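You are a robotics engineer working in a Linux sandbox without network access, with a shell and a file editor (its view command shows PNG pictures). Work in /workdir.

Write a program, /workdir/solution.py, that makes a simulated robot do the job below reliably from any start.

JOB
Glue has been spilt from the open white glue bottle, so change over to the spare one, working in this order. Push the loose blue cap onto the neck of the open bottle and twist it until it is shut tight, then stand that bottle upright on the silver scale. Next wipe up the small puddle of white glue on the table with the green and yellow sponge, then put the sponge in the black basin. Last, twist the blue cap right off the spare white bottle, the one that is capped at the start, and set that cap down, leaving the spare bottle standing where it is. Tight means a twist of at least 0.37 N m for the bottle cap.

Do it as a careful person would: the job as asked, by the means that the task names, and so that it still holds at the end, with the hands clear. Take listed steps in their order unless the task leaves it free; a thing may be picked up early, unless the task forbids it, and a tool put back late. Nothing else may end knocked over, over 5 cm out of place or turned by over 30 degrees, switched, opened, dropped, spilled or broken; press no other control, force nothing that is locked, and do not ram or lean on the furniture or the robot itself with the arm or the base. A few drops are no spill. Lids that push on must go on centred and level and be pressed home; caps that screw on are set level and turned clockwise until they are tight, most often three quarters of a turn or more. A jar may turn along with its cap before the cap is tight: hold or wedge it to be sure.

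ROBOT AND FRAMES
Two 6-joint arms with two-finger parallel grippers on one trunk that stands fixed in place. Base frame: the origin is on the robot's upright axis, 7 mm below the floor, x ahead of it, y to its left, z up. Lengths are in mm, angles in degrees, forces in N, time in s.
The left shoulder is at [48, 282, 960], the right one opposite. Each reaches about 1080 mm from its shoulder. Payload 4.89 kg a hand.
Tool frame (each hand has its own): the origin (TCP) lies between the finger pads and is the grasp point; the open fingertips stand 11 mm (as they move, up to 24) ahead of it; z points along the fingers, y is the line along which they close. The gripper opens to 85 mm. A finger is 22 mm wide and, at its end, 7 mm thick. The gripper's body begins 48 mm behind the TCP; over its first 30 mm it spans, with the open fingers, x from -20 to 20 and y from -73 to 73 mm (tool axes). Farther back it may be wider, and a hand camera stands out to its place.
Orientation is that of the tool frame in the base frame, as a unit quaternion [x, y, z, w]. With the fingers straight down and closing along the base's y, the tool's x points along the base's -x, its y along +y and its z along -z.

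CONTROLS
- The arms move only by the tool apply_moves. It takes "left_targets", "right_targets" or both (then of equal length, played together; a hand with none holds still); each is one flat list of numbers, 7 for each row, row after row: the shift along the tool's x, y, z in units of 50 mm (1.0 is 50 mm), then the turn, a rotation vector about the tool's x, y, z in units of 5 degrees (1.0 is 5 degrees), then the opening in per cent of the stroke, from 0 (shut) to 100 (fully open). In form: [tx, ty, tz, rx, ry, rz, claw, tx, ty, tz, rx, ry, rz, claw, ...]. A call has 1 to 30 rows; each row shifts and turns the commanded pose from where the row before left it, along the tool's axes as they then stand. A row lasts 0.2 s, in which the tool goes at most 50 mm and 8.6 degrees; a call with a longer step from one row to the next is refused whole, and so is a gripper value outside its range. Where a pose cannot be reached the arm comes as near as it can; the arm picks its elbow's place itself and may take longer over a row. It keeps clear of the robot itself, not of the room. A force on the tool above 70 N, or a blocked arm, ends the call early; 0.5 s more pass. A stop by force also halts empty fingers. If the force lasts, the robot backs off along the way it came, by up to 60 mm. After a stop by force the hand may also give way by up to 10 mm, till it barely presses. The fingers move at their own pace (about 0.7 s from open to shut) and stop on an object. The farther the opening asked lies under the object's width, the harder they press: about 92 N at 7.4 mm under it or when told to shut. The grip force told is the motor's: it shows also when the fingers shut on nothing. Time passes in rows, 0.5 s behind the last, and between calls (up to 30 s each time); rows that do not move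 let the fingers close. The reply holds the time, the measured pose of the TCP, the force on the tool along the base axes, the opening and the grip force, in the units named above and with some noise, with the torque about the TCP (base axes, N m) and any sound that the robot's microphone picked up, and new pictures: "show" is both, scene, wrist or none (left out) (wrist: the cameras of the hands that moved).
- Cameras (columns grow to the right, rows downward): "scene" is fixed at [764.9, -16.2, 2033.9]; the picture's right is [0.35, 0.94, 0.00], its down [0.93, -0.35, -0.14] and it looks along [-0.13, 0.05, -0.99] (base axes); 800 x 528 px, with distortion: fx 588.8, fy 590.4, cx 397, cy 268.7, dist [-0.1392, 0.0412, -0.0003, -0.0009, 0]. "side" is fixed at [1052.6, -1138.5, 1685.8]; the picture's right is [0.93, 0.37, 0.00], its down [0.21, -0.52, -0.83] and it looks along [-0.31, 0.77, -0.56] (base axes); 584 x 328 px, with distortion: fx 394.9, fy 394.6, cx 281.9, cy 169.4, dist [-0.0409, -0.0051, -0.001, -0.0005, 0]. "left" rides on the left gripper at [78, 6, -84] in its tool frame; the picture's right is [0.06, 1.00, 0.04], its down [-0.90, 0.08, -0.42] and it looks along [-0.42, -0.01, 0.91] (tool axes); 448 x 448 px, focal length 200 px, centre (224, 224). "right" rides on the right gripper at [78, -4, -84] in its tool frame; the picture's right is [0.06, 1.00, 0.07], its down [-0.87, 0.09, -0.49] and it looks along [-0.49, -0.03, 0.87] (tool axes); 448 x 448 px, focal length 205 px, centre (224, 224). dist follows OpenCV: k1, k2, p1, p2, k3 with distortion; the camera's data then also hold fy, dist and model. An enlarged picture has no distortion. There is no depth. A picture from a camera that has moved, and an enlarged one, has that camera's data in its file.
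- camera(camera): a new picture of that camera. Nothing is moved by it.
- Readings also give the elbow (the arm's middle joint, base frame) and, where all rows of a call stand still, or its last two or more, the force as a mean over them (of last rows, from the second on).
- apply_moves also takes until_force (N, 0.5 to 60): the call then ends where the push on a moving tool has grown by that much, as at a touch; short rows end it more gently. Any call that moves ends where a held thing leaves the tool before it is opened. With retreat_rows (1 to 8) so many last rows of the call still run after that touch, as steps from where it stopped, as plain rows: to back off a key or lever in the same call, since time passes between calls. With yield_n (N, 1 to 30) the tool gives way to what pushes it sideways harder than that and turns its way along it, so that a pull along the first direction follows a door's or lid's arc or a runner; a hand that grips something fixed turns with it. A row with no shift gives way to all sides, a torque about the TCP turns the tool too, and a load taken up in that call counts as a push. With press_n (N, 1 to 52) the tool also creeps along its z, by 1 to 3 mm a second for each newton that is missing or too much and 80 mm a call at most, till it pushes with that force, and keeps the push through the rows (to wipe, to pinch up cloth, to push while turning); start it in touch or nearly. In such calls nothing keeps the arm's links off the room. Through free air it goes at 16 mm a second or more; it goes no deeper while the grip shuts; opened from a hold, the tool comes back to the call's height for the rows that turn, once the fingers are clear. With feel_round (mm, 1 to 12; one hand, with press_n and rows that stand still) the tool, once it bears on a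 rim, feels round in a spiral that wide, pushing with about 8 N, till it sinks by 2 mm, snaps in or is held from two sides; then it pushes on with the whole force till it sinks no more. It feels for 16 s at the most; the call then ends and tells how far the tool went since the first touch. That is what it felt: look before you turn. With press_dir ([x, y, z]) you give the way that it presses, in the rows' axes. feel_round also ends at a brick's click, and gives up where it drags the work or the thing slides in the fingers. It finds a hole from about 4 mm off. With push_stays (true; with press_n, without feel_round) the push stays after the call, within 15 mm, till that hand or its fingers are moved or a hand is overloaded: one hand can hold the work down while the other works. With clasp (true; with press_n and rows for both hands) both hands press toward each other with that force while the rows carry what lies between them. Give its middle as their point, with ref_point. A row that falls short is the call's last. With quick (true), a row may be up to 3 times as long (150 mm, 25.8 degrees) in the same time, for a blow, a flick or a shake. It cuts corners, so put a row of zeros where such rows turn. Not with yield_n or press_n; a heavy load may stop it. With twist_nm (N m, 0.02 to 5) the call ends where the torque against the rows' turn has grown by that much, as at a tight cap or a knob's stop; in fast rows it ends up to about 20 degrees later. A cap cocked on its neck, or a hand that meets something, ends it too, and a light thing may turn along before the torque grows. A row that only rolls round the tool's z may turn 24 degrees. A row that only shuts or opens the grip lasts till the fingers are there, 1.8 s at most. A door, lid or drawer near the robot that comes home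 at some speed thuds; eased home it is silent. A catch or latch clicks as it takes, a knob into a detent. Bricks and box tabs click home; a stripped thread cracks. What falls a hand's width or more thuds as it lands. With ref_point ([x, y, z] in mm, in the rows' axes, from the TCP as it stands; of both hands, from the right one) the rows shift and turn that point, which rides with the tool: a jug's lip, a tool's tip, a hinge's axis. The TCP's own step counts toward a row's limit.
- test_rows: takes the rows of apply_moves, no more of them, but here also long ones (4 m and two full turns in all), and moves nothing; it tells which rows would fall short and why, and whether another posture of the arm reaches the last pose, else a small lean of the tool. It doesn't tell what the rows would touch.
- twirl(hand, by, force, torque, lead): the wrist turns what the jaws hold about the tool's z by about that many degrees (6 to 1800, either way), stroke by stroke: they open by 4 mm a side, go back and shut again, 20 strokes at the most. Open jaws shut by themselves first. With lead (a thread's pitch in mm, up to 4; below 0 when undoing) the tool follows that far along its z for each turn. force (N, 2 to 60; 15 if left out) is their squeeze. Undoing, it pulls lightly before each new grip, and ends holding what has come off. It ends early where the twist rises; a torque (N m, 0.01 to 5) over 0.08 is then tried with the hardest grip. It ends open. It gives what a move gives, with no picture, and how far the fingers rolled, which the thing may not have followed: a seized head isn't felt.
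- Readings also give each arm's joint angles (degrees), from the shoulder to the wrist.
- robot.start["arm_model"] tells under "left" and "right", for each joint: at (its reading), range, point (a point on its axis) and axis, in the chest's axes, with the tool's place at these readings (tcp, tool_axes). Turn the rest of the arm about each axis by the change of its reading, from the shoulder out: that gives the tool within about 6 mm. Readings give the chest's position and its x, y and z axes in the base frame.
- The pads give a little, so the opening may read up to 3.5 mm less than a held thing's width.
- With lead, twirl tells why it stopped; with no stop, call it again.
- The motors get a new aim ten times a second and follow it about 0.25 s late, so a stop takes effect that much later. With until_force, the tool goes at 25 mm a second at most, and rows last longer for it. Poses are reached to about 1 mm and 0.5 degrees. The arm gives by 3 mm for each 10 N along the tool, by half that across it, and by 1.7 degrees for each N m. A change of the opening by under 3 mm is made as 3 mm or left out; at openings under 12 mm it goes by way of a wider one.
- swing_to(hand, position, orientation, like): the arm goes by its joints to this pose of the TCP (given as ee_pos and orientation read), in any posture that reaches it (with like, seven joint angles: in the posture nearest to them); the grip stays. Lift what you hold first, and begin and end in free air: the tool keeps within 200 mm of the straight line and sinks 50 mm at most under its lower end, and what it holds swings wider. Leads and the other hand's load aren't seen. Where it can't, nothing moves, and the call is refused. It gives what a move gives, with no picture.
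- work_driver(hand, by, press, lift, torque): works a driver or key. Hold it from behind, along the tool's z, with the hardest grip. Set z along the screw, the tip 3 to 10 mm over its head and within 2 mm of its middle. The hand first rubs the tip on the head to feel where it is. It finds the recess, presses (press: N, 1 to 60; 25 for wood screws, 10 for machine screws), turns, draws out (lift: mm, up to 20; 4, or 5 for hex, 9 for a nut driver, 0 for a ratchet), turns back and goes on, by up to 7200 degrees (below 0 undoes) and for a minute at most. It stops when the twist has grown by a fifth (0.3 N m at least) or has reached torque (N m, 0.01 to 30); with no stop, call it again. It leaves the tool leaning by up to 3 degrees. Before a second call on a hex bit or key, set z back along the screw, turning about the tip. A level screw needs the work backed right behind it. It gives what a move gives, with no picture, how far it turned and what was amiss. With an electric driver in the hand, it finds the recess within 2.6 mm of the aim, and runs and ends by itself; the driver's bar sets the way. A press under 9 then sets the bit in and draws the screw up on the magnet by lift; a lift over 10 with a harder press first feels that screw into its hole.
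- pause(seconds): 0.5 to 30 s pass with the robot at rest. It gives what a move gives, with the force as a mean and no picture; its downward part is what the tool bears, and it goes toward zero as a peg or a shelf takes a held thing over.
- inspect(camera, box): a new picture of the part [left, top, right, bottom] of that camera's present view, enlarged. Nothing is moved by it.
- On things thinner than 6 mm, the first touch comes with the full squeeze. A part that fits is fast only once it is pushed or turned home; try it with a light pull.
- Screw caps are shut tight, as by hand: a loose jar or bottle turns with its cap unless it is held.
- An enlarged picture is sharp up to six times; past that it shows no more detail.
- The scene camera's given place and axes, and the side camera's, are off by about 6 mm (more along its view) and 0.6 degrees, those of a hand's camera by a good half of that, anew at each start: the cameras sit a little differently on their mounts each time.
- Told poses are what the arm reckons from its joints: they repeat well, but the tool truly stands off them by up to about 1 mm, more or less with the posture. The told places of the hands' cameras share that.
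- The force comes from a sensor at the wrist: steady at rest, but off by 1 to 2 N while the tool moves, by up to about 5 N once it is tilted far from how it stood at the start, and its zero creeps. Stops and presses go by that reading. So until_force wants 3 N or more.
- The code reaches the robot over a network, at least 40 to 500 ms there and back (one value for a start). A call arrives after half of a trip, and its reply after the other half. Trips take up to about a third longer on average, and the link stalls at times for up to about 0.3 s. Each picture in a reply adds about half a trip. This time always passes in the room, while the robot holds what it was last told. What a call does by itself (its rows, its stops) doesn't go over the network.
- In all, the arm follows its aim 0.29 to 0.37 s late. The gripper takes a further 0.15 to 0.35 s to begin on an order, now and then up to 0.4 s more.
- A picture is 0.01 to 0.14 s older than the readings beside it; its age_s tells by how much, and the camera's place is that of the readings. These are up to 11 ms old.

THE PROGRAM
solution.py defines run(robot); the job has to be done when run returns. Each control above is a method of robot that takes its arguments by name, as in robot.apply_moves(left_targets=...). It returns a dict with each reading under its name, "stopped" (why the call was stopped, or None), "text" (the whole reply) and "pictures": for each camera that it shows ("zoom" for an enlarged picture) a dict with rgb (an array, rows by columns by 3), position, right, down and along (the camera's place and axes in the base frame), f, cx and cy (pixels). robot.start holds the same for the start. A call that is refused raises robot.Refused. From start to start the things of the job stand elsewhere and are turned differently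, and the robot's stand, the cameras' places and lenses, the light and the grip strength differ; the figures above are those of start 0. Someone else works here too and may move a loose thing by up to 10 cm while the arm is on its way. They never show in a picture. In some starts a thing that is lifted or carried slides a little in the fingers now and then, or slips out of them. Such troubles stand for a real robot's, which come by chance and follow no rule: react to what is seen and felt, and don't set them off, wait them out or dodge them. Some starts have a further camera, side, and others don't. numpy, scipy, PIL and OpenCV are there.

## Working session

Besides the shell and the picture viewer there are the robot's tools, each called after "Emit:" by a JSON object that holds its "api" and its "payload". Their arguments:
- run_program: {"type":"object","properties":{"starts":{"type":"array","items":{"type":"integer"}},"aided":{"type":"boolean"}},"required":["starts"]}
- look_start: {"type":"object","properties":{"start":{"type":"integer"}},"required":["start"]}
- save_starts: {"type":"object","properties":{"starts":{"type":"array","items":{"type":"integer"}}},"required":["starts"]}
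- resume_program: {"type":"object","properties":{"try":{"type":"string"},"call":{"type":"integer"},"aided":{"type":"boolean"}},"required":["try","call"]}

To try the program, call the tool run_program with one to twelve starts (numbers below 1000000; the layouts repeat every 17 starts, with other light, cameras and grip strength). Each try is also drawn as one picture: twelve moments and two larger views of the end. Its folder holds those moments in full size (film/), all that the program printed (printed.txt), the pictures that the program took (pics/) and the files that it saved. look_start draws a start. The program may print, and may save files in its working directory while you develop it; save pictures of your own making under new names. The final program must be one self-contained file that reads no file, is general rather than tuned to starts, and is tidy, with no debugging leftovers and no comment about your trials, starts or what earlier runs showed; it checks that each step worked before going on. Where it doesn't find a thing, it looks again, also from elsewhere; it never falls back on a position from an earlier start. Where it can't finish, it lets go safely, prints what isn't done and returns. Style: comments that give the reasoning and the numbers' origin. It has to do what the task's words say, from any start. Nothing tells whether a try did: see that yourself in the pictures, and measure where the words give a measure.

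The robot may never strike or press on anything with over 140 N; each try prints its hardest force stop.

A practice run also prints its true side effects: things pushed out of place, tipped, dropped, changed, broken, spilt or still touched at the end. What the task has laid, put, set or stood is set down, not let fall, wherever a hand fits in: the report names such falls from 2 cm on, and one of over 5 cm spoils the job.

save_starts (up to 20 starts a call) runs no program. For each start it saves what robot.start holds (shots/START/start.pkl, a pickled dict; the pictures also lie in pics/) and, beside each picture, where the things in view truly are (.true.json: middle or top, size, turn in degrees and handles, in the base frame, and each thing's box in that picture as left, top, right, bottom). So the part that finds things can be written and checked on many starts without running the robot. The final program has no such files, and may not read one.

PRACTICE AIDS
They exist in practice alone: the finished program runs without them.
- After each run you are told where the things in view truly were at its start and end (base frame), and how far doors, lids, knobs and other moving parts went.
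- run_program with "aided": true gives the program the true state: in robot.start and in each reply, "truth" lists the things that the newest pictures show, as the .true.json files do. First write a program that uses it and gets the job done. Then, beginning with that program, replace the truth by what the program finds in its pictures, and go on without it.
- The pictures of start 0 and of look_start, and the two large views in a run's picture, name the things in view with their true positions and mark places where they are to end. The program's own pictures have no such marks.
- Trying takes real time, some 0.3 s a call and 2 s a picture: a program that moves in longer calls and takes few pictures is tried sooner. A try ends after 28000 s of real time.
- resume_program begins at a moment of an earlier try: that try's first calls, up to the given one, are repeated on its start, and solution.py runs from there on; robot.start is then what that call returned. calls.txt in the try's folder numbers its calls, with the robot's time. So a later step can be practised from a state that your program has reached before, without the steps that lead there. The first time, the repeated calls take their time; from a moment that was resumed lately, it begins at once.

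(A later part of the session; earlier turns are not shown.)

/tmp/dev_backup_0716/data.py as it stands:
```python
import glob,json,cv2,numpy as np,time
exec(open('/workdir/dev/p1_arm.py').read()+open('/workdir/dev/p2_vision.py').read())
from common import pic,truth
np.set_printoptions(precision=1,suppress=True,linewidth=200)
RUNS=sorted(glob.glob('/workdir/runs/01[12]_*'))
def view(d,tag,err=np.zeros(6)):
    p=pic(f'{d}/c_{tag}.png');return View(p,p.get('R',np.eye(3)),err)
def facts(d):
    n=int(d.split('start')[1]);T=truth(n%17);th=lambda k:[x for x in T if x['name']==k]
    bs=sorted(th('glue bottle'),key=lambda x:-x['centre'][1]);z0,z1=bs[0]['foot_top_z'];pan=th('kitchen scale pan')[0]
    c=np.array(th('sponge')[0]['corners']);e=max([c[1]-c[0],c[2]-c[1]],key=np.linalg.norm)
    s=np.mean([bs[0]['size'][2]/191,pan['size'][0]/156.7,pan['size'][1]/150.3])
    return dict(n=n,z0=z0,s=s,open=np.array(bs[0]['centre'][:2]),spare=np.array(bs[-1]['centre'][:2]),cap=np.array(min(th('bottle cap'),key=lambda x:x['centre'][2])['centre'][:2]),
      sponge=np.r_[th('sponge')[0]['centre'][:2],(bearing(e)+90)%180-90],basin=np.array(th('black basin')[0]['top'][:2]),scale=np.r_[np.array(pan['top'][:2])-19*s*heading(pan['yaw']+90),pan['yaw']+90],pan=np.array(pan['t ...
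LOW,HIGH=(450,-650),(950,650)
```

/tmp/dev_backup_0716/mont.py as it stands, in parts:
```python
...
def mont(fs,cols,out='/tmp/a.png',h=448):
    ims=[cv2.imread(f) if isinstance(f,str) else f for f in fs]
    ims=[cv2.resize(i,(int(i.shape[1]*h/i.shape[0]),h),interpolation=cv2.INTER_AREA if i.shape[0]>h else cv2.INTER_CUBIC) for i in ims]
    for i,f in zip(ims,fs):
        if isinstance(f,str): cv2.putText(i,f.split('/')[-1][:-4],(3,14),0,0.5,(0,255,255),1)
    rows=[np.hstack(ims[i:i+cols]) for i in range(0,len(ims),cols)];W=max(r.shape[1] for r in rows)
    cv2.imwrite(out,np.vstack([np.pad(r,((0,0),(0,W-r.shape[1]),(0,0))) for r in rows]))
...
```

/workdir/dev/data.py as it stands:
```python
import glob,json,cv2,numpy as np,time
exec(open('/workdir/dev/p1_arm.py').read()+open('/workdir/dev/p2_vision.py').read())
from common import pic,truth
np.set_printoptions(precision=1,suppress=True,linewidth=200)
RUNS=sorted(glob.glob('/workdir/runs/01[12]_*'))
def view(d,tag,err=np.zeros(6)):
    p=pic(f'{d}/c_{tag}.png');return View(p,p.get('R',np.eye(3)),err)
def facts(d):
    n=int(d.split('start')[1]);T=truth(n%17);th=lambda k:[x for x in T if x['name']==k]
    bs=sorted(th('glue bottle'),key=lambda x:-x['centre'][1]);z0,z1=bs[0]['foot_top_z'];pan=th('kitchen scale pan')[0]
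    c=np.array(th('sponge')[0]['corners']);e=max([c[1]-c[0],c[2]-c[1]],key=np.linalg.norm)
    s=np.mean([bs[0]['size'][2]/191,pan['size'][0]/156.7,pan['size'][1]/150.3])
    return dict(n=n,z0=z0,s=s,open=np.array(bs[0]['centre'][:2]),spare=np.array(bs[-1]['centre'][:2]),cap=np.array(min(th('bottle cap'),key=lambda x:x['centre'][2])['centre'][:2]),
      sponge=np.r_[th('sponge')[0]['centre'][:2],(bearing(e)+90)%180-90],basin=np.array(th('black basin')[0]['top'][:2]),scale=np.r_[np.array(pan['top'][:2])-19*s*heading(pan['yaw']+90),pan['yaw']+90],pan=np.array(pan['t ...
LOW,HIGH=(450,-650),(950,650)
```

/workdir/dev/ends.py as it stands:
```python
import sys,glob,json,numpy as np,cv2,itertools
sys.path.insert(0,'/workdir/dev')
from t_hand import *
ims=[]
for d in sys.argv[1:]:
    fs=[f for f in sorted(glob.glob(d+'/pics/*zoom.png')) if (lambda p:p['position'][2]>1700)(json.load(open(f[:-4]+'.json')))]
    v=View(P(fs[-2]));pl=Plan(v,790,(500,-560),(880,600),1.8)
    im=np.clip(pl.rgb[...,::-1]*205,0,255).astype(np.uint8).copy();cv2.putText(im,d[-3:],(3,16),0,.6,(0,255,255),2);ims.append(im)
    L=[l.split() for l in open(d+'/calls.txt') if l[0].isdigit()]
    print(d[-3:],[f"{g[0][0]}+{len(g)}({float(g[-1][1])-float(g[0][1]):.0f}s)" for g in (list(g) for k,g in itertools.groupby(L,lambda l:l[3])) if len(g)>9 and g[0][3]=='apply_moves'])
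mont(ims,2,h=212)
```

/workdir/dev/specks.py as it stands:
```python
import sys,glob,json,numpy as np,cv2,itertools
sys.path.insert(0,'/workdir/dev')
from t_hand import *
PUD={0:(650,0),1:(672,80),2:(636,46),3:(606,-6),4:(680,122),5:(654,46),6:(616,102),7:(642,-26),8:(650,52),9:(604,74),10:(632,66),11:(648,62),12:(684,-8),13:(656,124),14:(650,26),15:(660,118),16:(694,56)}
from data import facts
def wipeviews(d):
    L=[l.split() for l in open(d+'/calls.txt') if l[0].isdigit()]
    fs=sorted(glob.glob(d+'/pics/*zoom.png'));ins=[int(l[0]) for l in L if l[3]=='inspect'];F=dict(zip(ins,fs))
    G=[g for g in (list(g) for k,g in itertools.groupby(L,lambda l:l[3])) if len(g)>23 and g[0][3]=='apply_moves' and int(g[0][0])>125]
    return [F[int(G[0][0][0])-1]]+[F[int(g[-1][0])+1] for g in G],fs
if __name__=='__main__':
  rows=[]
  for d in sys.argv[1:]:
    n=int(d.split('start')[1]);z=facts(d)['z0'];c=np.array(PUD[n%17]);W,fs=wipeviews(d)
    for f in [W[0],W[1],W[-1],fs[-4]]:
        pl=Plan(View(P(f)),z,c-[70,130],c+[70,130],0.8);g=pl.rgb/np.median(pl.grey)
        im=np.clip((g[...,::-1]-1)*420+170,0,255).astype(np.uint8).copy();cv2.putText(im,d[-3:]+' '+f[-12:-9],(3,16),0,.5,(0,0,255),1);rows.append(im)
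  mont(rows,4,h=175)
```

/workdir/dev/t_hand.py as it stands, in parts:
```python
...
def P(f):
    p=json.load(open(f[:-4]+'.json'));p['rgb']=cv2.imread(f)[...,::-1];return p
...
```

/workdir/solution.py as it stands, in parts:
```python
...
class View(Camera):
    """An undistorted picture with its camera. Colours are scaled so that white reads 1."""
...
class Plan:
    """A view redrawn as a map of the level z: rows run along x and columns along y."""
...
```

Emit:
{"api": "run_program", "payload": {"starts": [130,138,139,140,141,142,143,144,145,146,147,148]}}

```text
start 130: the program ran to its end; ended at 443 s after 229 calls; force stops 0; side effects: none; picture: runs/041_start130/film.png
truly, at the start (base frame, mm): glue bottle middle [725.0, 167.0, 892.0], turned -2.0 degrees; kitchen scale pan top [748.0, 419.0, 818.0], turned -78.0 degrees; sponge middle [638.0, -100.0, 816.0]; black basin top [681.0, -368.0, 803.0], turned -92.0 degrees; glue bottle middle [769.0, -75.0, 892.0], turned 72.0 degrees; bottle cap middle [769.0, -75.0, 981.0], turned 72.0 degrees; bottle cap middle [626.0, 228.0, 807.0], turned -128.0 degrees; kitchen scale tare button middle [652.0, 340.0, 819.0], slid to -0.0 (shut 0.0, open 2.0); kitchen scale middle [729.0, 415.0, 808.0], turned -78.0 degrees; basin middle [681.0, -368.0, 867.0], turned -92.0 degrees; crumpled tissue middle [617.0, -430.0, 815.0], turned -92.0 degrees
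truly, at the end (base frame, mm): glue bottle middle [750.0, 417.0, 911.0], turned -3.0 degrees; kitchen scale pan top [748.0, 419.0, 818.0], turned -78.0 degrees; sponge middle [701.0, -372.0, 820.0]; black basin top [681.0, -368.0, 803.0], turned -92.0 degrees; glue bottle middle [770.0, -75.0, 892.0], turned 72.0 degrees; bottle cap middle [750.0, 417.0, 1000.0], turned 133.0 degrees; basin middle [681.0, -368.0, 867.0], turned -92.0 degrees; kitchen scale tare button middle [652.0, 340.0, 819.0], slid to -0.0 (shut 0.0, open 2.0)
truly, parts that move: kitchen scale tare button slides from 0 (shut) to 2 (open) mm: -0 at the start, -0 to -0 on the way, -0 at the end; tuck flap turns from 0 (shut) to 90 (open) degrees: 0 at the start, 0 to 0 on the way, 0 at the end; tuck flap turns from 0 (shut) to 90 (open) degrees: 0 at the start, 0 to 0 on the way, 0 at the end; outer dust flap turns from 0 (shut) to 90 (open) degrees: 0 at the start, 0 to 0 on the way, -0 at the end; tuck flap turns from 0 (shut) to 90 (open) degrees: 0 at the start, 0 to 0 on the way, 0 at the end; lid panel turns from 0 (shut) to -90 (open) degrees: 0.2 at the start, 0.2 to 0.2 on the way, 0.2 at the end; lid panel turns from 0 (shut) to -90 (open) degrees: 0.1 at the start, 0.1 to 0.1 on the way, 0.1 at the end; lid panel turns from 0 (shut) to -90 (open) degrees: 0 at the start, 0 to 0 on the way, 0 at the end
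Done: find the things
Done: cap the open bottle
Done: stand it on the scale
Done: wipe up the glue
Done: put the sponge in the basin
Done: take the spare bottle's cap off and set it down

start 138: the program ran to its end; ended at 417 s after 227 calls; force stops 0; side effects: none; picture: runs/041_start138/film.png
truly, at the start (base frame, mm): glue bottle middle [690.0, 164.0, 801.0], turned 87.0 degrees; kitchen scale pan top [740.0, 312.0, 735.0], turned -101.0 degrees; sponge middle [578.0, -70.0, 733.0]; black basin top [642.0, -331.0, 721.0], turned -94.0 degrees; glue bottle middle [709.0, -101.0, 801.0], turned 80.0 degrees; bottle cap middle [709.0, -101.0, 880.0], turned 80.0 degrees; basin middle [642.0, -331.0, 778.0], turned -94.0 degrees; kitchen scale tare button middle [635.0, 279.0, 735.0], slid to -0.0 (shut 0.0, open 2.0); crumpled tissue middle [584.0, -385.0, 732.0], turned -94.0 degrees; bottle cap middle [611.0, 209.0, 725.0], turned -95.0 degrees; kitchen scale middle [724.0, 315.0, 726.0], turned -101.0 degrees; glue tub middle [843.0, -370.0, 750.0], turned -91.0 degrees; outer dust flap middle [633.0, 598.0, 814.0], turned to 0.0 degrees (shut 0.0, open 90.0); outer side panel middle [698.0, 582.0, 814.0], turned to 180.1 degrees (shut 180.0, open 90.0); outer dust flap middle [879.0, -253.0, 728.0], turned to -0.0 degrees (shut 0.0, open 90.0); outer dust flap middle [885.0, -255.0, 729.0], turned to -0.0 degrees (shut 0.0, open 90.0)
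truly, at the end (base frame, mm): glue bottle middle [738.0, 311.0, 818.0], turned 87.0 degrees; kitchen scale pan top [740.0, 312.0, 734.0], turned -101.0 degrees; sponge middle [664.0, -330.0, 736.0]; black basin top [642.0, -331.0, 721.0], turned -94.0 degrees; glue bottle middle [709.0, -101.0, 801.0], turned 80.0 degrees; bottle cap middle [738.0, 311.0, 897.0], turned -132.0 degrees
truly, parts that move: kitchen scale tare button slides from 0 (shut) to 2 (open) mm: -0 at the start, -0 to -0 on the way, -0 at the end; outer dust flap turns from 0 (shut) to 90 (open) degrees: 0 at the start, 0 to 0 on the way, 0 at the end; outer side panel turns from 180 (shut) to 90 (open) degrees: 180.1 at the start, 180 to 180.1 on the way, 180 at the end; outer dust flap turns from 0 (shut) to 90 (open) degrees: -0 at the start, -0 to -0 on the way, -0 at the end; outer dust flap turns from 0 (shut) to 90 (open) degrees: -0 at the start, -0 to -0 on the way, -0 at the end; tuck flap turns from 0 (shut) to 90 (open) degrees: 0 at the start, 0 to 0 on the way, 0 at the end; tuck flap turns from 0 (shut) to 90 (open) degrees: 0 at the start, 0 to 0 on the way, 0 at the end; outer dust flap turns from 0 (shut) to 90 (open) degrees: 0 at the start, 0 to 0 on the way, -0 at the end
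Done: find the things
Done: cap the open bottle
Done: stand it on the scale
Done: wipe up the glue
Done: put the sponge in the basin
Done: take the spare bottle's cap off and set it down

start 139: the program ran to its end; ended at 450 s after 228 calls; force stops 0; side effects: none; picture: runs/041_start139/film.png
truly, at the start (base frame, mm): glue bottle middle [699.0, 129.0, 803.0], turned -131.0 degrees; kitchen scale pan top [695.0, 283.0, 736.0], turned -89.0 degrees; sponge middle [708.0, -15.0, 735.0]; black basin top [606.0, -379.0, 723.0], turned -93.0 degrees; glue bottle middle [660.0, -154.0, 803.0], turned 88.0 degrees; bottle cap middle [660.0, -154.0, 882.0], turned 88.0 degrees; basin middle [606.0, -379.0, 780.0], turned -93.0 degrees; kitchen scale middle [678.0, 282.0, 728.0], turned -89.0 degrees; outer bottom flap middle [727.0, 515.0, 816.0], turned to 0.0 degrees (shut 0.0, open 90.0); outer side panel middle [668.0, 534.0, 816.0], turned to 180.0 degrees (shut 180.0, open 90.0); kitchen scale tare button middle [599.0, 228.0, 737.0], slid to -0.0 (shut 0.0, open 2.0); outer dust flap middle [602.0, 551.0, 816.0], turned to 0.0 degrees (shut 0.0, open 90.0); bottle cap middle [604.0, 151.0, 727.0], turned -51.0 degrees; crumpled tissue middle [548.0, -434.0, 734.0], turned -93.0 degrees; back bottom flap middle [754.0, 580.0, 815.0], turned to -0.1 degrees (shut 0.0, open 90.0); outer dust flap middle [825.0, 241.0, 721.0], turned to 0.0 degrees (shut 0.0, open 90.0)
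truly, at the end (base frame, mm): glue bottle middle [697.0, 282.0, 820.0], turned -132.0 degrees; kitchen scale pan top [695.0, 283.0, 736.0], turned -89.0 degrees; sponge middle [620.0, -363.0, 738.0]; black basin top [606.0, -379.0, 723.0], turned -93.0 degrees; glue bottle middle [660.0, -154.0, 803.0], turned 87.0 degrees; bottle cap middle [697.0, 282.0, 899.0], turned -118.0 degrees
truly, parts that move: outer bottom flap turns from 0 (shut) to 90 (open) degrees: 0 at the start, 0 to 0 on the way, 0 at the end; outer side panel turns from 180 (shut) to 90 (open) degrees: 180 at the start, 180 to 180 on the way, 180 at the end; kitchen scale tare button slides from 0 (shut) to 2 (open) mm: -0 at the start, -0 to -0 on the way, -0 at the end; outer dust flap turns from 0 (shut) to 90 (open) degrees: 0 at the start, 0 to 0 on the way, 0 at the end; back bottom flap turns from 0 (shut) to 90 (open) degrees: -0.1 at the start, -0.1 to -0.1 on the way, -0.1 at the end; outer dust flap turns from 0 (shut) to 90 (open) degrees: 0 at the start, 0 to 0 on the way, 0 at the end; tuck flap turns from 0 (shut) to 90 (open) degrees: 0 at the start, 0 to 0 on the way, 0 at the end; tuck flap turns from 0 (shut) to 90 (open) degrees: 0 at the start, 0 to 0 on the way, 0 at the end
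Done: find the things
Done: cap the open bottle
Done: stand it on the scale
Done: wipe up the glue
Done: put the sponge in the basin
Done: take the spare bottle's cap off and set it down

start 140: the program ran to its end; ended at 494 s after 229 calls; force stops 0; side effects: none; picture: runs/041_start140/film.png
truly, at the start (base frame, mm): glue bottle middle [814.0, 275.0, 902.0], turned 107.0 degrees; kitchen scale pan top [739.0, 486.0, 825.0], turned -86.0 degrees; sponge middle [668.0, -61.0, 823.0]; black basin top [741.0, -299.0, 810.0], turned -92.0 degrees; glue bottle middle [798.0, -15.0, 902.0], turned 161.0 degrees; kitchen scale tare button middle [632.0, 418.0, 827.0], slid to -0.0 (shut 0.0, open 2.0); bottle cap middle [637.0, 306.0, 815.0], turned -133.0 degrees; kitchen scale middle [720.0, 484.0, 816.0], turned -86.0 degrees; bottle cap middle [798.0, -15.0, 992.0], turned 161.0 degrees; outer dust flap middle [605.0, 750.0, 917.0], turned to 0.0 degrees (shut 0.0, open 90.0); outer side panel middle [681.0, 740.0, 917.0], turned to 180.1 degrees (shut 180.0, open 90.0)
truly, at the end (base frame, mm): glue bottle middle [740.0, 487.0, 921.0], turned 108.0 degrees; kitchen scale pan top [739.0, 486.0, 825.0], turned -86.0 degrees; sponge middle [752.0, -289.0, 828.0]; black basin top [741.0, -299.0, 810.0], turned -92.0 degrees; glue bottle middle [799.0, -16.0, 902.0], turned 161.0 degrees; bottle cap middle [740.0, 487.0, 1011.0], turned 130.0 degrees; kitchen scale tare button middle [632.0, 418.0, 827.0], slid to -0.0 (shut 0.0, open 2.0); basin middle [741.0, -299.0, 876.0], turned -92.0 degrees
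truly, parts that move: kitchen scale tare button slides from 0 (shut) to 2 (open) mm: -0 at the start, -0 to -0 on the way, -0 at the end; outer dust flap turns from 0 (shut) to 90 (open) degrees: 0 at the start, 0 to 0 on the way, -0 at the end; outer side panel turns from 180 (shut) to 90 (open) degrees: 180.1 at the start, 180 to 180.1 on the way, 180 at the end; tuck flap turns from 0 (shut) to 90 (open) degrees: 0 at the start, 0 to 0 on the way, 0 at the end; tuck flap turns from 0 (shut) to 90 (open) degrees: 0 at the start, 0 to 0 on the way, 0 at the end; lid panel turns from 0 (shut) to -90 (open) degrees: 0.2 at the start, 0.2 to 0.2 on the way, 0.2 at the end; lid panel turns from 0 (shut) to -90 (open) degrees: 0.1 at the start, 0.1 to 0.1 on the way, 0.1 at the end; lid panel turns from 0 (shut) to -90 (open) degrees: 0.1 at the start, 0.1 to 0.1 on the way, 0.1 at the end
Done: find the things
Done: cap the open bottle
Done: stand it on the scale
Done: wipe up the glue
Done: put the sponge in the basin
Done: take the spare bottle's cap off and set it down

start 141: the program ran to its end; ended at 573 s after 256 calls; force stops 0; side effects: none; picture: runs/041_start141/film.png
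truly, at the start (base frame, mm): glue bottle middle [717.0, 201.0, 896.0], turned 154.0 degrees; kitchen scale pan top [715.0, 375.0, 821.0], turned -81.0 degrees; sponge middle [662.0, -88.0, 819.0]; black basin top [711.0, -373.0, 805.0], turned -75.0 degrees; glue bottle middle [798.0, -134.0, 896.0], turned 169.0 degrees; kitchen scale tare button middle [614.0, 301.0, 822.0], slid to -0.0 (shut 0.0, open 2.0); bottle cap middle [798.0, -134.0, 986.0], turned 169.0 degrees; bottle cap middle [621.0, 217.0, 810.0], turned -40.0 degrees; kitchen scale middle [696.0, 372.0, 811.0], turned -81.0 degrees; tuck flap middle [790.0, 369.0, 802.0], turned to -0.7 degrees (shut 0.0, open 90.0); basin middle [711.0, -373.0, 870.0], turned -75.0 degrees; outer side panel middle [671.0, 658.0, 911.0], turned to 179.9 degrees (shut 180.0, open 90.0); outer dust flap middle [595.0, 670.0, 911.0], turned to 0.0 degrees (shut 0.0, open 90.0); lid panel middle [847.0, 397.0, 802.0], turned to 0.5 degrees (shut 0.0, open -90.0); outer bottom flap middle [740.0, 643.0, 911.0], turned to 0.0 degrees (shut 0.0, open 90.0)
truly, at the end (base frame, mm): glue bottle middle [716.0, 376.0, 916.0], turned 152.0 degrees; kitchen scale pan top [715.0, 375.0, 821.0], turned -81.0 degrees; sponge middle [708.0, -360.0, 823.0]; black basin top [711.0, -373.0, 805.0], turned -75.0 degrees; glue bottle middle [798.0, -134.0, 896.0], turned 169.0 degrees; bottle cap middle [716.0, 376.0, 1006.0], turned -105.0 degrees; kitchen scale tare button middle [614.0, 301.0, 822.0], slid to -0.0 (shut 0.0, open 2.0); basin middle [711.0, -373.0, 870.0], turned -75.0 degrees
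truly, parts that move: kitchen scale tare button slides from 0 (shut) to 2 (open) mm: -0 at the start, -0 to -0 on the way, -0 at the end; tuck flap turns from 0 (shut) to 90 (open) degrees: -0.7 at the start, -0.7 to -0.6 on the way, -0.7 at the end; outer side panel turns from 180 (shut) to 90 (open) degrees: 179.9 at the start, 179.9 to 179.9 on the way, 179.9 at the end; outer dust flap turns from 0 (shut) to 90 (open) degrees: 0 at the start, 0 to 0 on the way, 0 at the end; lid panel turns from 0 (shut) to -90 (open) degrees: 0.5 at the start, 0.5 to 0.6 on the way, 0.6 at the end; outer bottom flap turns from 0 (shut) to 90 (open) degrees: 0 at the start, 0 to 0 on the way, 0 at the end; tuck flap turns from 0 (shut) to 90 (open) degrees: -0.7 at the start, -0.7 to -0.7 on the way, -0.7 at the end; lid panel turns from 0 (shut) to -90 (open) degrees: 0.5 at the start, 0.5 to 0.6 on the way, 0.6 at the end
Done: find the things
Done: cap the open bottle
Done: stand it on the scale
Done: wipe up the glue
Done: put the sponge in the basin
Done: take the spare bottle's cap off and set it down

start 142: the program ran to its end; ended at 407 s after 242 calls; force stops 0; side effects: none; picture: runs/041_start142/film.png
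truly, at the start (base frame, mm): glue bottle middle [735.0, 92.0, 913.0], turned 108.0 degrees; kitchen scale pan top [681.0, 464.0, 837.0], turned -90.0 degrees; sponge middle [648.0, -42.0, 834.0]; black basin top [686.0, -318.0, 821.0], turned -68.0 degrees; glue bottle middle [755.0, -54.0, 913.0], turned 109.0 degrees; bottle cap middle [583.0, 269.0, 826.0], turned -133.0 degrees; kitchen scale tare button middle [569.0, 404.0, 837.0], slid to -0.0 (shut 0.0, open 2.0)
truly, at the end (base frame, mm): glue bottle middle [678.0, 467.0, 933.0], turned 107.0 degrees; kitchen scale pan top [681.0, 464.0, 837.0], turned -90.0 degrees; sponge middle [697.0, -324.0, 839.0]; black basin top [686.0, -318.0, 821.0], turned -68.0 degrees; glue bottle middle [755.0, -55.0, 913.0], turned 109.0 degrees; bottle cap middle [678.0, 467.0, 1024.0], turned 120.0 degrees; basin middle [686.0, -318.0, 887.0], turned -68.0 degrees; kitchen scale tare button middle [569.0, 404.0, 838.0], slid to -0.0 (shut 0.0, open 2.0); crumpled tissue middle [653.0, -403.0, 834.0], turned -68.0 degrees
truly, parts that move: kitchen scale tare button slides from 0 (shut) to 2 (open) mm: -0 at the start, -0 to -0 on the way, -0 at the end; tuck flap turns from 0 (shut) to 90 (open) degrees: 0 at the start, 0 to 0 on the way, 0 at the end; tuck flap turns from 0 (shut) to 90 (open) degrees: 0 at the start, 0 to 0 on the way, 0 at the end; lid panel turns from 0 (shut) to -90 (open) degrees: 0.2 at the start, 0.2 to 0.2 on the way, 0.2 at the end; lid panel turns from 0 (shut) to -90 (open) degrees: 0.1 at the start, 0.1 to 0.1 on the way, 0.1 at the end; tuck flap turns from 0 (shut) to 90 (open) degrees: -0.5 at the start, -0.6 to -0.5 on the way, -0.6 at the end; lid panel turns from 0 (shut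) to -90 (open) degrees: 0.5 at the start, 0.5 to 0.6 on the way, 0.6 at the end; front panel turns from 180 (shut) to 0 (open) degrees: 180.1 at the start, 180.1 to 180.1 on the way, 180.1 at the end
Done: find the things
Done: cap the open bottle
Done: stand it on the scale
Done: wipe up the glue
Done: put the sponge in the basin
Done: take the spare bottle's cap off and set it down

start 143: the program ran to its end; ended at 502 s after 230 calls; force stops 0; side effects: none; picture: runs/041_start143/film.png
truly, at the start (base frame, mm): glue bottle middle [773.0, 96.0, 880.0], turned 163.0 degrees; kitchen scale pan top [762.0, 306.0, 807.0], turned -78.0 degrees; sponge middle [753.0, -60.0, 805.0]; black basin top [624.0, -442.0, 792.0], turned -85.0 degrees; glue bottle middle [658.0, -137.0, 880.0], turned 148.0 degrees; bottle cap middle [658.0, -137.0, 968.0], turned 148.0 degrees; bottle cap middle [649.0, 141.0, 796.0], turned -125.0 degrees; kitchen scale tare button middle [668.0, 229.0, 808.0], slid to -0.0 (shut 0.0, open 2.0); kitchen scale middle [744.0, 302.0, 798.0], turned -78.0 degrees
truly, at the end (base frame, mm): glue bottle middle [763.0, 310.0, 899.0], turned 163.0 degrees; kitchen scale pan top [762.0, 306.0, 807.0], turned -78.0 degrees; sponge middle [633.0, -434.0, 809.0]; black basin top [624.0, -442.0, 792.0], turned -85.0 degrees; glue bottle middle [658.0, -136.0, 880.0], turned 149.0 degrees; bottle cap middle [763.0, 310.0, 987.0], turned 154.0 degrees; basin middle [624.0, -442.0, 856.0], turned -85.0 degrees
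truly, parts that move: kitchen scale tare button slides from 0 (shut) to 2 (open) mm: -0 at the start, -0 to -0 on the way, -0 at the end; tuck flap turns from 0 (shut) to 90 (open) degrees: -0.8 at the start, -0.9 to -0.8 on the way, -0.9 at the end; lid panel turns from 0 (shut) to -90 (open) degrees: 0.9 at the start, 0.9 to 0.9 on the way, 0.9 at the end; tuck flap turns from 0 (shut) to 90 (open) degrees: 0 at the start, 0 to 0 on the way, 0 at the end; tuck flap turns from 0 (shut) to 90 (open) degrees: 0 at the start, 0 to 0 on the way, 0 at the end; lid panel turns from 0 (shut) to -90 (open) degrees: 0.2 at the start, 0.2 to 0.2 on the way, 0.2 at the end; lid panel turns from 0 (shut) to -90 (open) degrees: 0.1 at the start, 0.1 to 0.1 on the way, 0.1 at the end; outer dust flap turns from 0 (shut) to 90 (open) degrees: 0 at the start, 0 to 0 on the way, -0 at the end
Done: find the things
Done: cap the open bottle
Done: stand it on the scale
Done: wipe up the glue
Done: put the sponge in the basin
Done: take the spare bottle's cap off and set it down

start 144: the program ran to its end; ended at 466 s after 229 calls; force stops 0; side effects: none; picture: runs/041_start144/film.png
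truly, at the start (base frame, mm): glue bottle middle [757.0, 46.0, 910.0], turned -96.0 degrees; kitchen scale pan top [747.0, 389.0, 835.0], turned -110.0 degrees; sponge middle [604.0, -76.0, 833.0]; black basin top [659.0, -381.0, 819.0], turned -74.0 degrees; glue bottle middle [746.0, -67.0, 910.0], turned 170.0 degrees; kitchen scale tare button middle [623.0, 372.0, 836.0], slid to -0.0 (shut 0.0, open 2.0); bottle cap middle [640.0, 237.0, 824.0], turned -112.0 degrees; bottle cap middle [746.0, -67.0, 1000.0], turned 170.0 degrees; kitchen scale middle [729.0, 396.0, 825.0], turned -110.0 degrees
truly, at the end (base frame, mm): glue bottle middle [742.0, 393.0, 929.0], turned -97.0 degrees; kitchen scale pan top [747.0, 389.0, 835.0], turned -110.0 degrees; sponge middle [673.0, -376.0, 837.0]; black basin top [659.0, -381.0, 819.0], turned -74.0 degrees; glue bottle middle [747.0, -67.0, 910.0], turned 170.0 degrees; bottle cap middle [742.0, 393.0, 1019.0], turned 141.0 degrees; basin middle [659.0, -381.0, 885.0], turned -74.0 degrees; kitchen scale tare button middle [623.0, 372.0, 836.0], slid to -0.0 (shut 0.0, open 2.0); crumpled tissue middle [618.0, -461.0, 832.0], turned -74.0 degrees
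truly, parts that move: kitchen scale tare button slides from 0 (shut) to 2 (open) mm: -0 at the start, -0 to -0 on the way, -0 at the end; tuck flap turns from 0 (shut) to 90 (open) degrees: 0 at the start, 0 to 0 on the way, 0 at the end; tuck flap turns from 0 (shut) to 90 (open) degrees: 0 at the start, 0 to 0 on the way, 0 at the end; tuck flap turns from 0 (shut) to 90 (open) degrees: 0 at the start, 0 to 0 on the way, 0 at the end; lid panel turns from 0 (shut) to -90 (open) degrees: 0.2 at the start, 0.2 to 0.2 on the way, 0.2 at the end; lid panel turns from 0 (shut) to -90 (open) degrees: 0.1 at the start, 0.1 to 0.1 on the way, 0.1 at the end; lid panel turns from 0 (shut) to -90 (open) degrees: 0.1 at the start, 0.1 to 0.1 on the way, 0.1 at the end; front panel turns from 180 (shut) to 0 (open) degrees: 180 at the start, 180 to 180 on the way, 180 at the end
Done: find the things
Done: cap the open bottle
Done: stand it on the scale
Done: wipe up the glue
Done: put the sponge in the basin
Done: take the spare bottle's cap off and set it down

start 145: the program ran to its end; ended at 479 s after 229 calls; force stops 0; side effects: none; picture: runs/041_start145/film.png
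truly, at the start (base frame, mm): glue bottle middle [760.0, 207.0, 904.0], turned -69.0 degrees; kitchen scale pan top [687.0, 433.0, 828.0], turned -72.0 degrees; sponge middle [543.0, -89.0, 826.0]; black basin top [635.0, -347.0, 812.0], turned -106.0 degrees; glue bottle middle [685.0, -81.0, 904.0], turned 6.0 degrees; bottle cap middle [685.0, -81.0, 995.0], turned 6.0 degrees; bottle cap middle [586.0, 241.0, 817.0], turned -120.0 degrees; kitchen scale tare button middle [600.0, 342.0, 829.0], slid to -0.0 (shut 0.0, open 2.0); basin middle [635.0, -347.0, 879.0], turned -106.0 degrees; kitchen scale middle [669.0, 427.0, 818.0], turned -72.0 degrees; crumpled tissue middle [556.0, -393.0, 825.0], turned -106.0 degrees; outer dust flap middle [810.0, 337.0, 811.0], turned to 0.0 degrees (shut 0.0, open 90.0)
truly, at the end (base frame, mm): glue bottle middle [689.0, 434.0, 924.0], turned -70.0 degrees; kitchen scale pan top [687.0, 433.0, 828.0], turned -72.0 degrees; sponge middle [647.0, -332.0, 830.0]; black basin top [635.0, -347.0, 812.0], turned -106.0 degrees; glue bottle middle [685.0, -81.0, 904.0], turned 6.0 degrees; bottle cap middle [689.0, 434.0, 1014.0], turned 146.0 degrees; basin middle [635.0, -347.0, 879.0], turned -106.0 degrees; kitchen scale tare button middle [600.0, 342.0, 829.0], slid to -0.0 (shut 0.0, open 2.0); crumpled tissue middle [556.0, -393.0, 825.0], turned -106.0 degrees
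truly, parts that move: kitchen scale tare button slides from 0 (shut) to 2 (open) mm: -0 at the start, -0 to -0 on the way, -0 at the end; outer dust flap turns from 0 (shut) to 90 (open) degrees: 0 at the start, 0 to 0 on the way, -0 at the end; outer side panel turns from 180 (shut) to 90 (open) degrees: 180 at the start, 180 to 180.1 on the way, 180 at the end; tuck flap turns from 0 (shut) to 90 (open) degrees: 0 at the start, 0 to 0 on the way, 0 at the end; tuck flap turns from 0 (shut) to 90 (open) degrees: 0 at the start, 0 to 0 on the way, 0 at the end; outer bottom flap turns from 0 (shut) to 90 (open) degrees: 0 at the start, 0 to 0 on the way, 0 at the end; lid panel turns from 0 (shut) to -90 (open) degrees: 0.2 at the start, 0.2 to 0.2 on the way, 0.2 at the end; lid panel turns from 0 (shut) to -90 (open) degrees: 0.1 at the start, 0.1 to 0.1 on the way, 0.1 at the end
Done: find the things
Done: cap the open bottle
Done: stand it on the scale
Done: wipe up the glue
Done: put the sponge in the basin
Done: take the spare bottle's cap off and set it down

start 146: the program ran to its end; ended at 399 s after 227 calls; force stops 0; side effects: none; picture: runs/041_start146/film.png
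truly, at the start (base frame, mm): glue bottle middle [684.0, 193.0, 801.0], turned 120.0 degrees; kitchen scale pan top [679.0, 363.0, 736.0], turned -97.0 degrees; sponge middle [656.0, -78.0, 733.0]; black basin top [695.0, -314.0, 721.0], turned -78.0 degrees; glue bottle middle [763.0, -58.0, 801.0], turned -98.0 degrees; outer bottom flap middle [681.0, 595.0, 814.0], turned to 0.0 degrees (shut 0.0, open 90.0); outer side panel middle [620.0, 605.0, 814.0], turned to 180.1 degrees (shut 180.0, open 90.0); outer dust flap middle [553.0, 612.0, 814.0], turned to 0.0 degrees (shut 0.0, open 90.0); kitchen scale middle [662.0, 365.0, 727.0], turned -97.0 degrees; outer dust flap middle [555.0, 614.0, 812.0], turned to 0.0 degrees (shut 0.0, open 90.0); kitchen scale tare button middle [576.0, 323.0, 736.0], slid to -0.0 (shut 0.0, open 2.0); bottle cap middle [763.0, -57.0, 880.0], turned -98.0 degrees; back bottom flap middle [699.0, 662.0, 813.0], turned to -0.0 degrees (shut 0.0, open 90.0); basin middle [695.0, -314.0, 779.0], turned -78.0 degrees; bottle cap middle [591.0, 216.0, 725.0], turned -139.0 degrees; lid panel middle [802.0, 310.0, 719.0], turned to 0.0 degrees (shut 0.0, open -90.0)
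truly, at the end (base frame, mm): glue bottle middle [677.0, 366.0, 819.0], turned 119.0 degrees; kitchen scale pan top [679.0, 363.0, 736.0], turned -97.0 degrees; sponge middle [705.0, -309.0, 737.0]; black basin top [695.0, -314.0, 721.0], turned -78.0 degrees; glue bottle middle [763.0, -57.0, 801.0], turned -98.0 degrees; bottle cap middle [676.0, 366.0, 898.0], turned 156.0 degrees
truly, parts that move: outer bottom flap turns from 0 (shut) to 90 (open) degrees: 0 at the start, 0 to 0 on the way, 0 at the end; outer side panel turns from 180 (shut) to 90 (open) degrees: 180.1 at the start, 180.1 to 180.1 on the way, 180.1 at the end; outer dust flap turns from 0 (shut) to 90 (open) degrees: 0 at the start, 0 to 0 on the way, 0 at the end; outer dust flap turns from 0 (shut) to 90 (open) degrees: 0 at the start, 0 to 0 on the way, 0 at the end; kitchen scale tare button slides from 0 (shut) to 2 (open) mm: -0 at the start, -0 to -0 on the way, -0 at the end; back bottom flap turns from 0 (shut) to 90 (open) degrees: -0 at the start, -0 to -0 on the way, -0 at the end; lid panel turns from 0 (shut) to -90 (open) degrees: 0 at the start, 0 to 0.1 on the way, 0.1 at the end; tuck flap turns from 0 (shut) to 90 (open) degrees: 0 at the start, 0 to 0.1 on the way, 0.1 at the end
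Done: find the things
Done: cap the open bottle
Done: stand it on the scale
Done: wipe up the glue
Done: put the sponge in the basin
Done: take the spare bottle's cap off and set it down

start 147: the program ran to its end; ended at 455 s after 229 calls; force stops 0; side effects: none; picture: runs/041_start147/film.png
truly, at the start (base frame, mm): glue bottle middle [725.0, 167.0, 892.0], turned -2.0 degrees; kitchen scale pan top [748.0, 419.0, 818.0], turned -78.0 degrees; sponge middle [638.0, -100.0, 816.0]; black basin top [681.0, -368.0, 803.0], turned -92.0 degrees; glue bottle middle [769.0, -75.0, 892.0], turned 72.0 degrees; bottle cap middle [769.0, -75.0, 981.0], turned 72.0 degrees; basin middle [681.0, -368.0, 867.0], turned -92.0 degrees; crumpled tissue middle [617.0, -430.0, 815.0], turned -92.0 degrees; bottle cap middle [626.0, 228.0, 807.0], turned -128.0 degrees; kitchen scale tare button middle [652.0, 340.0, 819.0], slid to -0.0 (shut 0.0, open 2.0)
truly, at the end (base frame, mm): glue bottle middle [748.0, 414.0, 911.0], turned -5.0 degrees; kitchen scale pan top [748.0, 419.0, 818.0], turned -78.0 degrees; sponge middle [686.0, -357.0, 820.0]; black basin top [681.0, -368.0, 803.0], turned -92.0 degrees; glue bottle middle [770.0, -75.0, 892.0], turned 72.0 degrees; bottle cap middle [748.0, 414.0, 1000.0], turned 132.0 degrees; basin middle [681.0, -368.0, 867.0], turned -92.0 degrees; kitchen scale tare button middle [652.0, 340.0, 819.0], slid to -0.0 (shut 0.0, open 2.0)
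truly, parts that move: kitchen scale tare button slides from 0 (shut) to 2 (open) mm: -0 at the start, -0 to -0 on the way, -0 at the end; tuck flap turns from 0 (shut) to 90 (open) degrees: 0 at the start, 0 to 0 on the way, 0 at the end; tuck flap turns from 0 (shut) to 90 (open) degrees: 0 at the start, 0 to 0 on the way, 0 at the end; tuck flap turns from 0 (shut) to 90 (open) degrees: 0 at the start, 0 to 0 on the way, 0 at the end; outer dust flap turns from 0 (shut) to 90 (open) degrees: 0 at the start, 0 to 0 on the way, -0 at the end; lid panel turns from 0 (shut) to -90 (open) degrees: 0.2 at the start, 0.2 to 0.2 on the way, 0.2 at the end; lid panel turns from 0 (shut) to -90 (open) degrees: 0.1 at the start, 0.1 to 0.1 on the way, 0.1 at the end; lid panel turns from 0 (shut) to -90 (open) degrees: 0.1 at the start, 0.1 to 0.1 on the way, 0.1 at the end
Done: find the things
Done: cap the open bottle
Done: stand it on the scale
Done: wipe up the glue
Done: put the sponge in the basin
Done: take the spare bottle's cap off and set it down

start 148: the program ran to its end; ended at 421 s after 243 calls; force stops 0; side effects: none; picture: runs/041_start148/film.png
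truly, at the start (base frame, mm): glue bottle middle [754.0, 113.0, 863.0], turned 125.0 degrees; kitchen scale pan top [770.0, 340.0, 790.0], turned -91.0 degrees; sponge middle [699.0, -178.0, 789.0]; black basin top [701.0, -429.0, 775.0], turned -107.0 degrees; glue bottle middle [809.0, -153.0, 863.0], turned -82.0 degrees; bottle cap middle [809.0, -153.0, 950.0], turned -82.0 degrees; bottle cap middle [654.0, 161.0, 780.0], turned -94.0 degrees; kitchen scale tare button middle [662.0, 286.0, 791.0], slid to -0.0 (shut 0.0, open 2.0); basin middle [701.0, -429.0, 839.0], turned -107.0 degrees
truly, at the end (base frame, mm): glue bottle middle [767.0, 337.0, 882.0], turned 115.0 degrees; kitchen scale pan top [770.0, 340.0, 790.0], turned -91.0 degrees; sponge middle [719.0, -424.0, 793.0]; black basin top [701.0, -429.0, 775.0], turned -107.0 degrees; glue bottle middle [810.0, -153.0, 863.0], turned -81.0 degrees; bottle cap middle [767.0, 337.0, 969.0], turned 152.0 degrees
truly, parts that move: kitchen scale tare button slides from 0 (shut) to 2 (open) mm: -0 at the start, -0 to -0 on the way, -0 at the end; tuck flap turns from 0 (shut) to 90 (open) degrees: 0 at the start, 0 to 0 on the way, 0 at the end; tuck flap turns from 0 (shut) to 90 (open) degrees: 0 at the start, 0 to 0 on the way, 0 at the end; tuck flap turns from 0 (shut) to 90 (open) degrees: 0 at the start, 0 to 0 on the way, 0 at the end; lid panel turns from 0 (shut) to -90 (open) degrees: 0 at the start, 0 to 0 on the way, 0 at the end; lid panel turns from 0 (shut) to -90 (open) degrees: 0.2 at the start, 0.2 to 0.2 on the way, 0.2 at the end; lid panel turns from 0 (shut) to -90 (open) degrees: 0.1 at the start, 0.1 to 0.1 on the way, 0.1 at the end; lid panel turns from 0 (shut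) to -90 (open) degrees: 0.1 at the start, 0.1 to 0.1 on the way, 0.1 at the end
Done: find the things
Done: cap the open bottle
Done: stand it on the scale
Done: wipe up the glue
Done: put the sponge in the basin
Done: take the spare bottle's cap off and set it down
```

```bash
cd /workdir; cmp solution.py dev/final_v4.py && echo clean-v4; python3 dev/ends.py runs/041_*; cp /tmp/a.png /tmp/ends41.png; cat > /tmp/w.py <<'E'
import sys; sys.path.insert(0,'/workdir/dev')
from specks import *
rows=[]
for d in sorted(glob.glob('runs/041_*')):
    n=int(d.split('start')[1]);z=facts(d)['z0'];c=np.array(PUD[n%17]);W,fs=wipeviews(d)
    for f,t in((W[0],'before'),(W[-1],'after')):
        pl=Plan(View(P(f)),z,c-[70,120],c+[70,120],0.9);g=pl.rgb/np.median(pl.grey)
        im=np.clip((g[...,::-1]-1)*420+170,0,255).astype(np.uint8).copy();cv2.putText(im,f'{n} {t}',(3,16),0,.5,(0,0,255),1);rows.append(im)
mont(rows,6,h=155)
E
python3 /tmp/w.py; cp /tmp/a.png /tmp/wipes41.png
```

```text
clean-v4
130 ['133+47(103s)', '206+12(28s)']
138 ['133+47(93s)', '205+12(27s)']
139 ['133+47(100s)', '205+12(29s)']
140 ['134+47(112s)', '207+12(30s)']
141 ['134+47(117s)', '182+26(61s)', '234+12(31s)']
142 ['78+25(34s)', '148+47(94s)', '219+12(26s)']
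143 ['132+49(116s)', '207+12(31s)']
144 ['79+10(40s)', '134+47(104s)', '207+12(28s)']
145 ['133+47(108s)', '206+12(30s)']
146 ['133+47(92s)', '204+12(26s)']
147 ['133+47(105s)', '206+12(29s)']
148 ['78+24(38s)', '147+47(94s)', '220+12(27s)']
```

View /tmp/ends41.png

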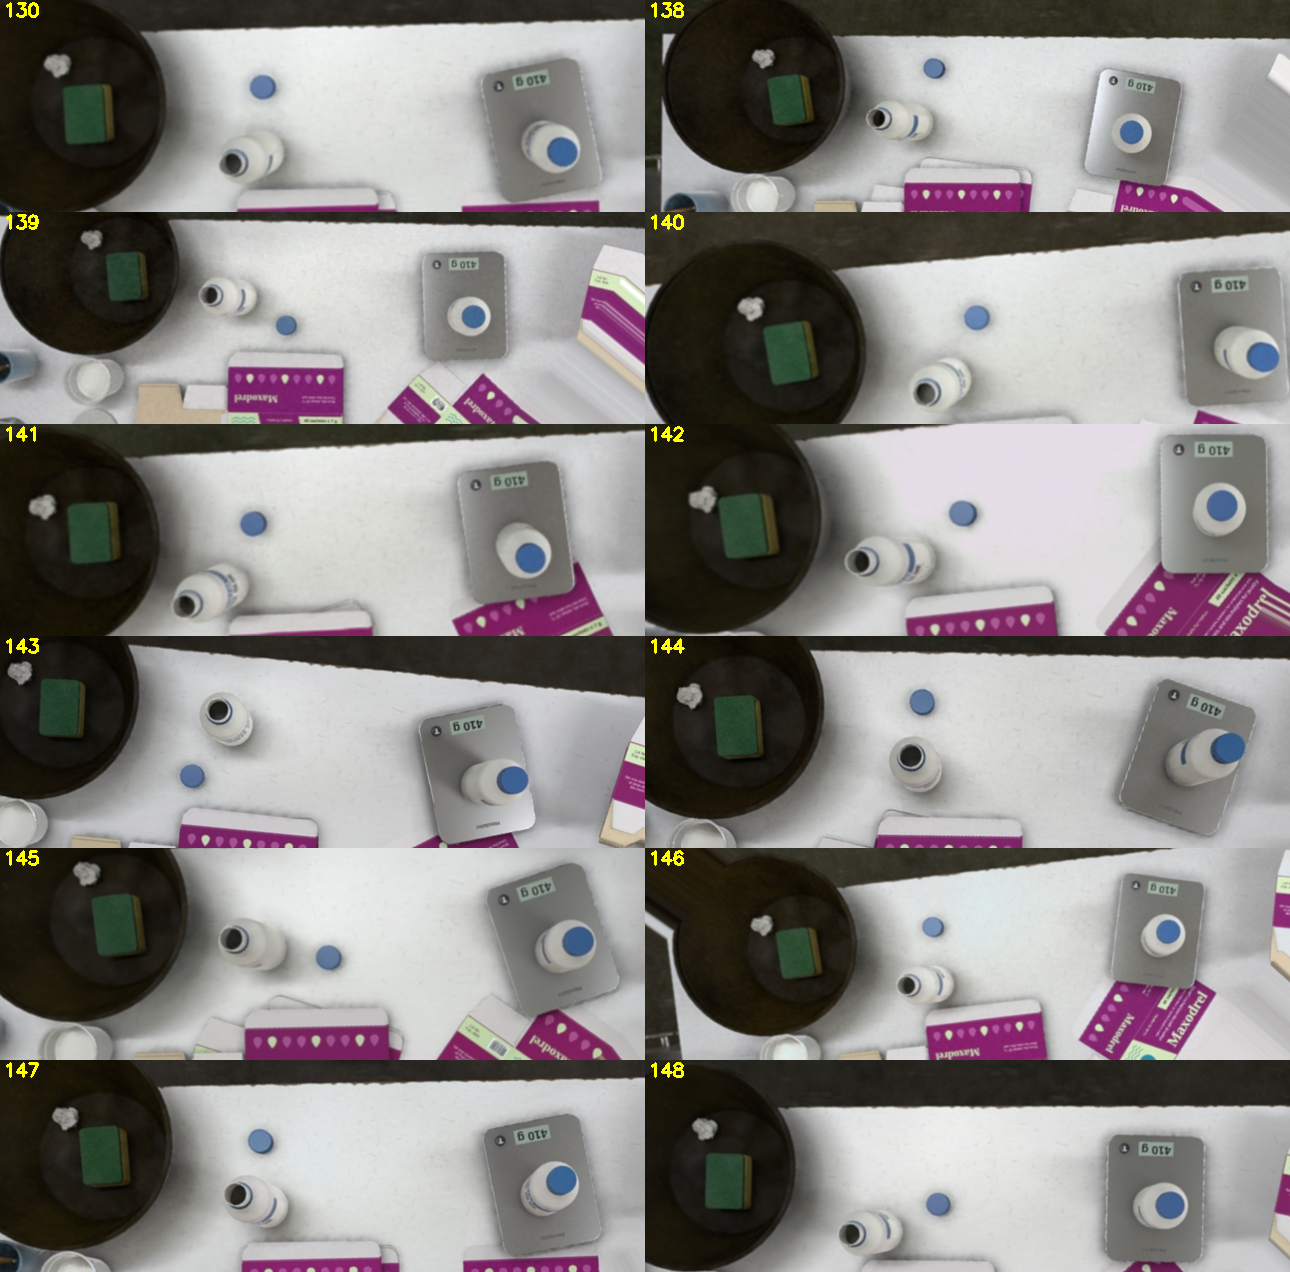

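View /tmp/wipes41.png

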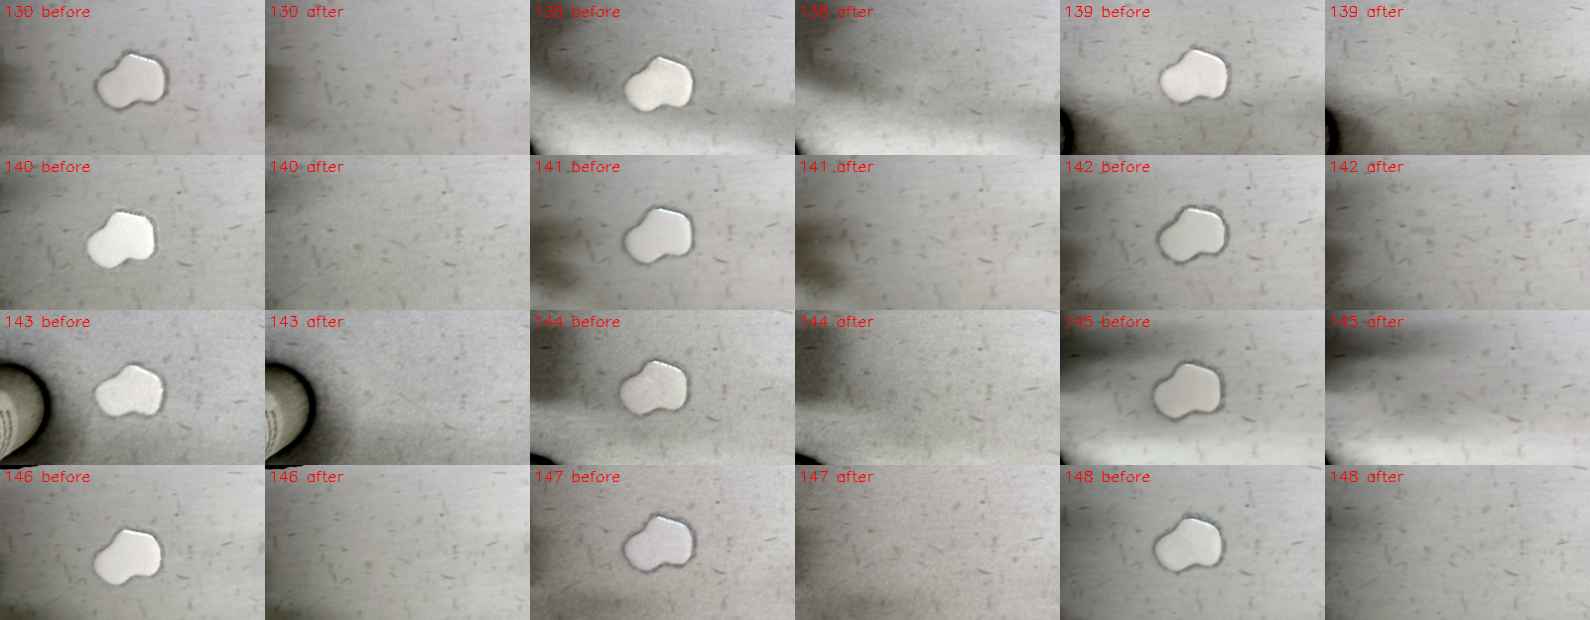

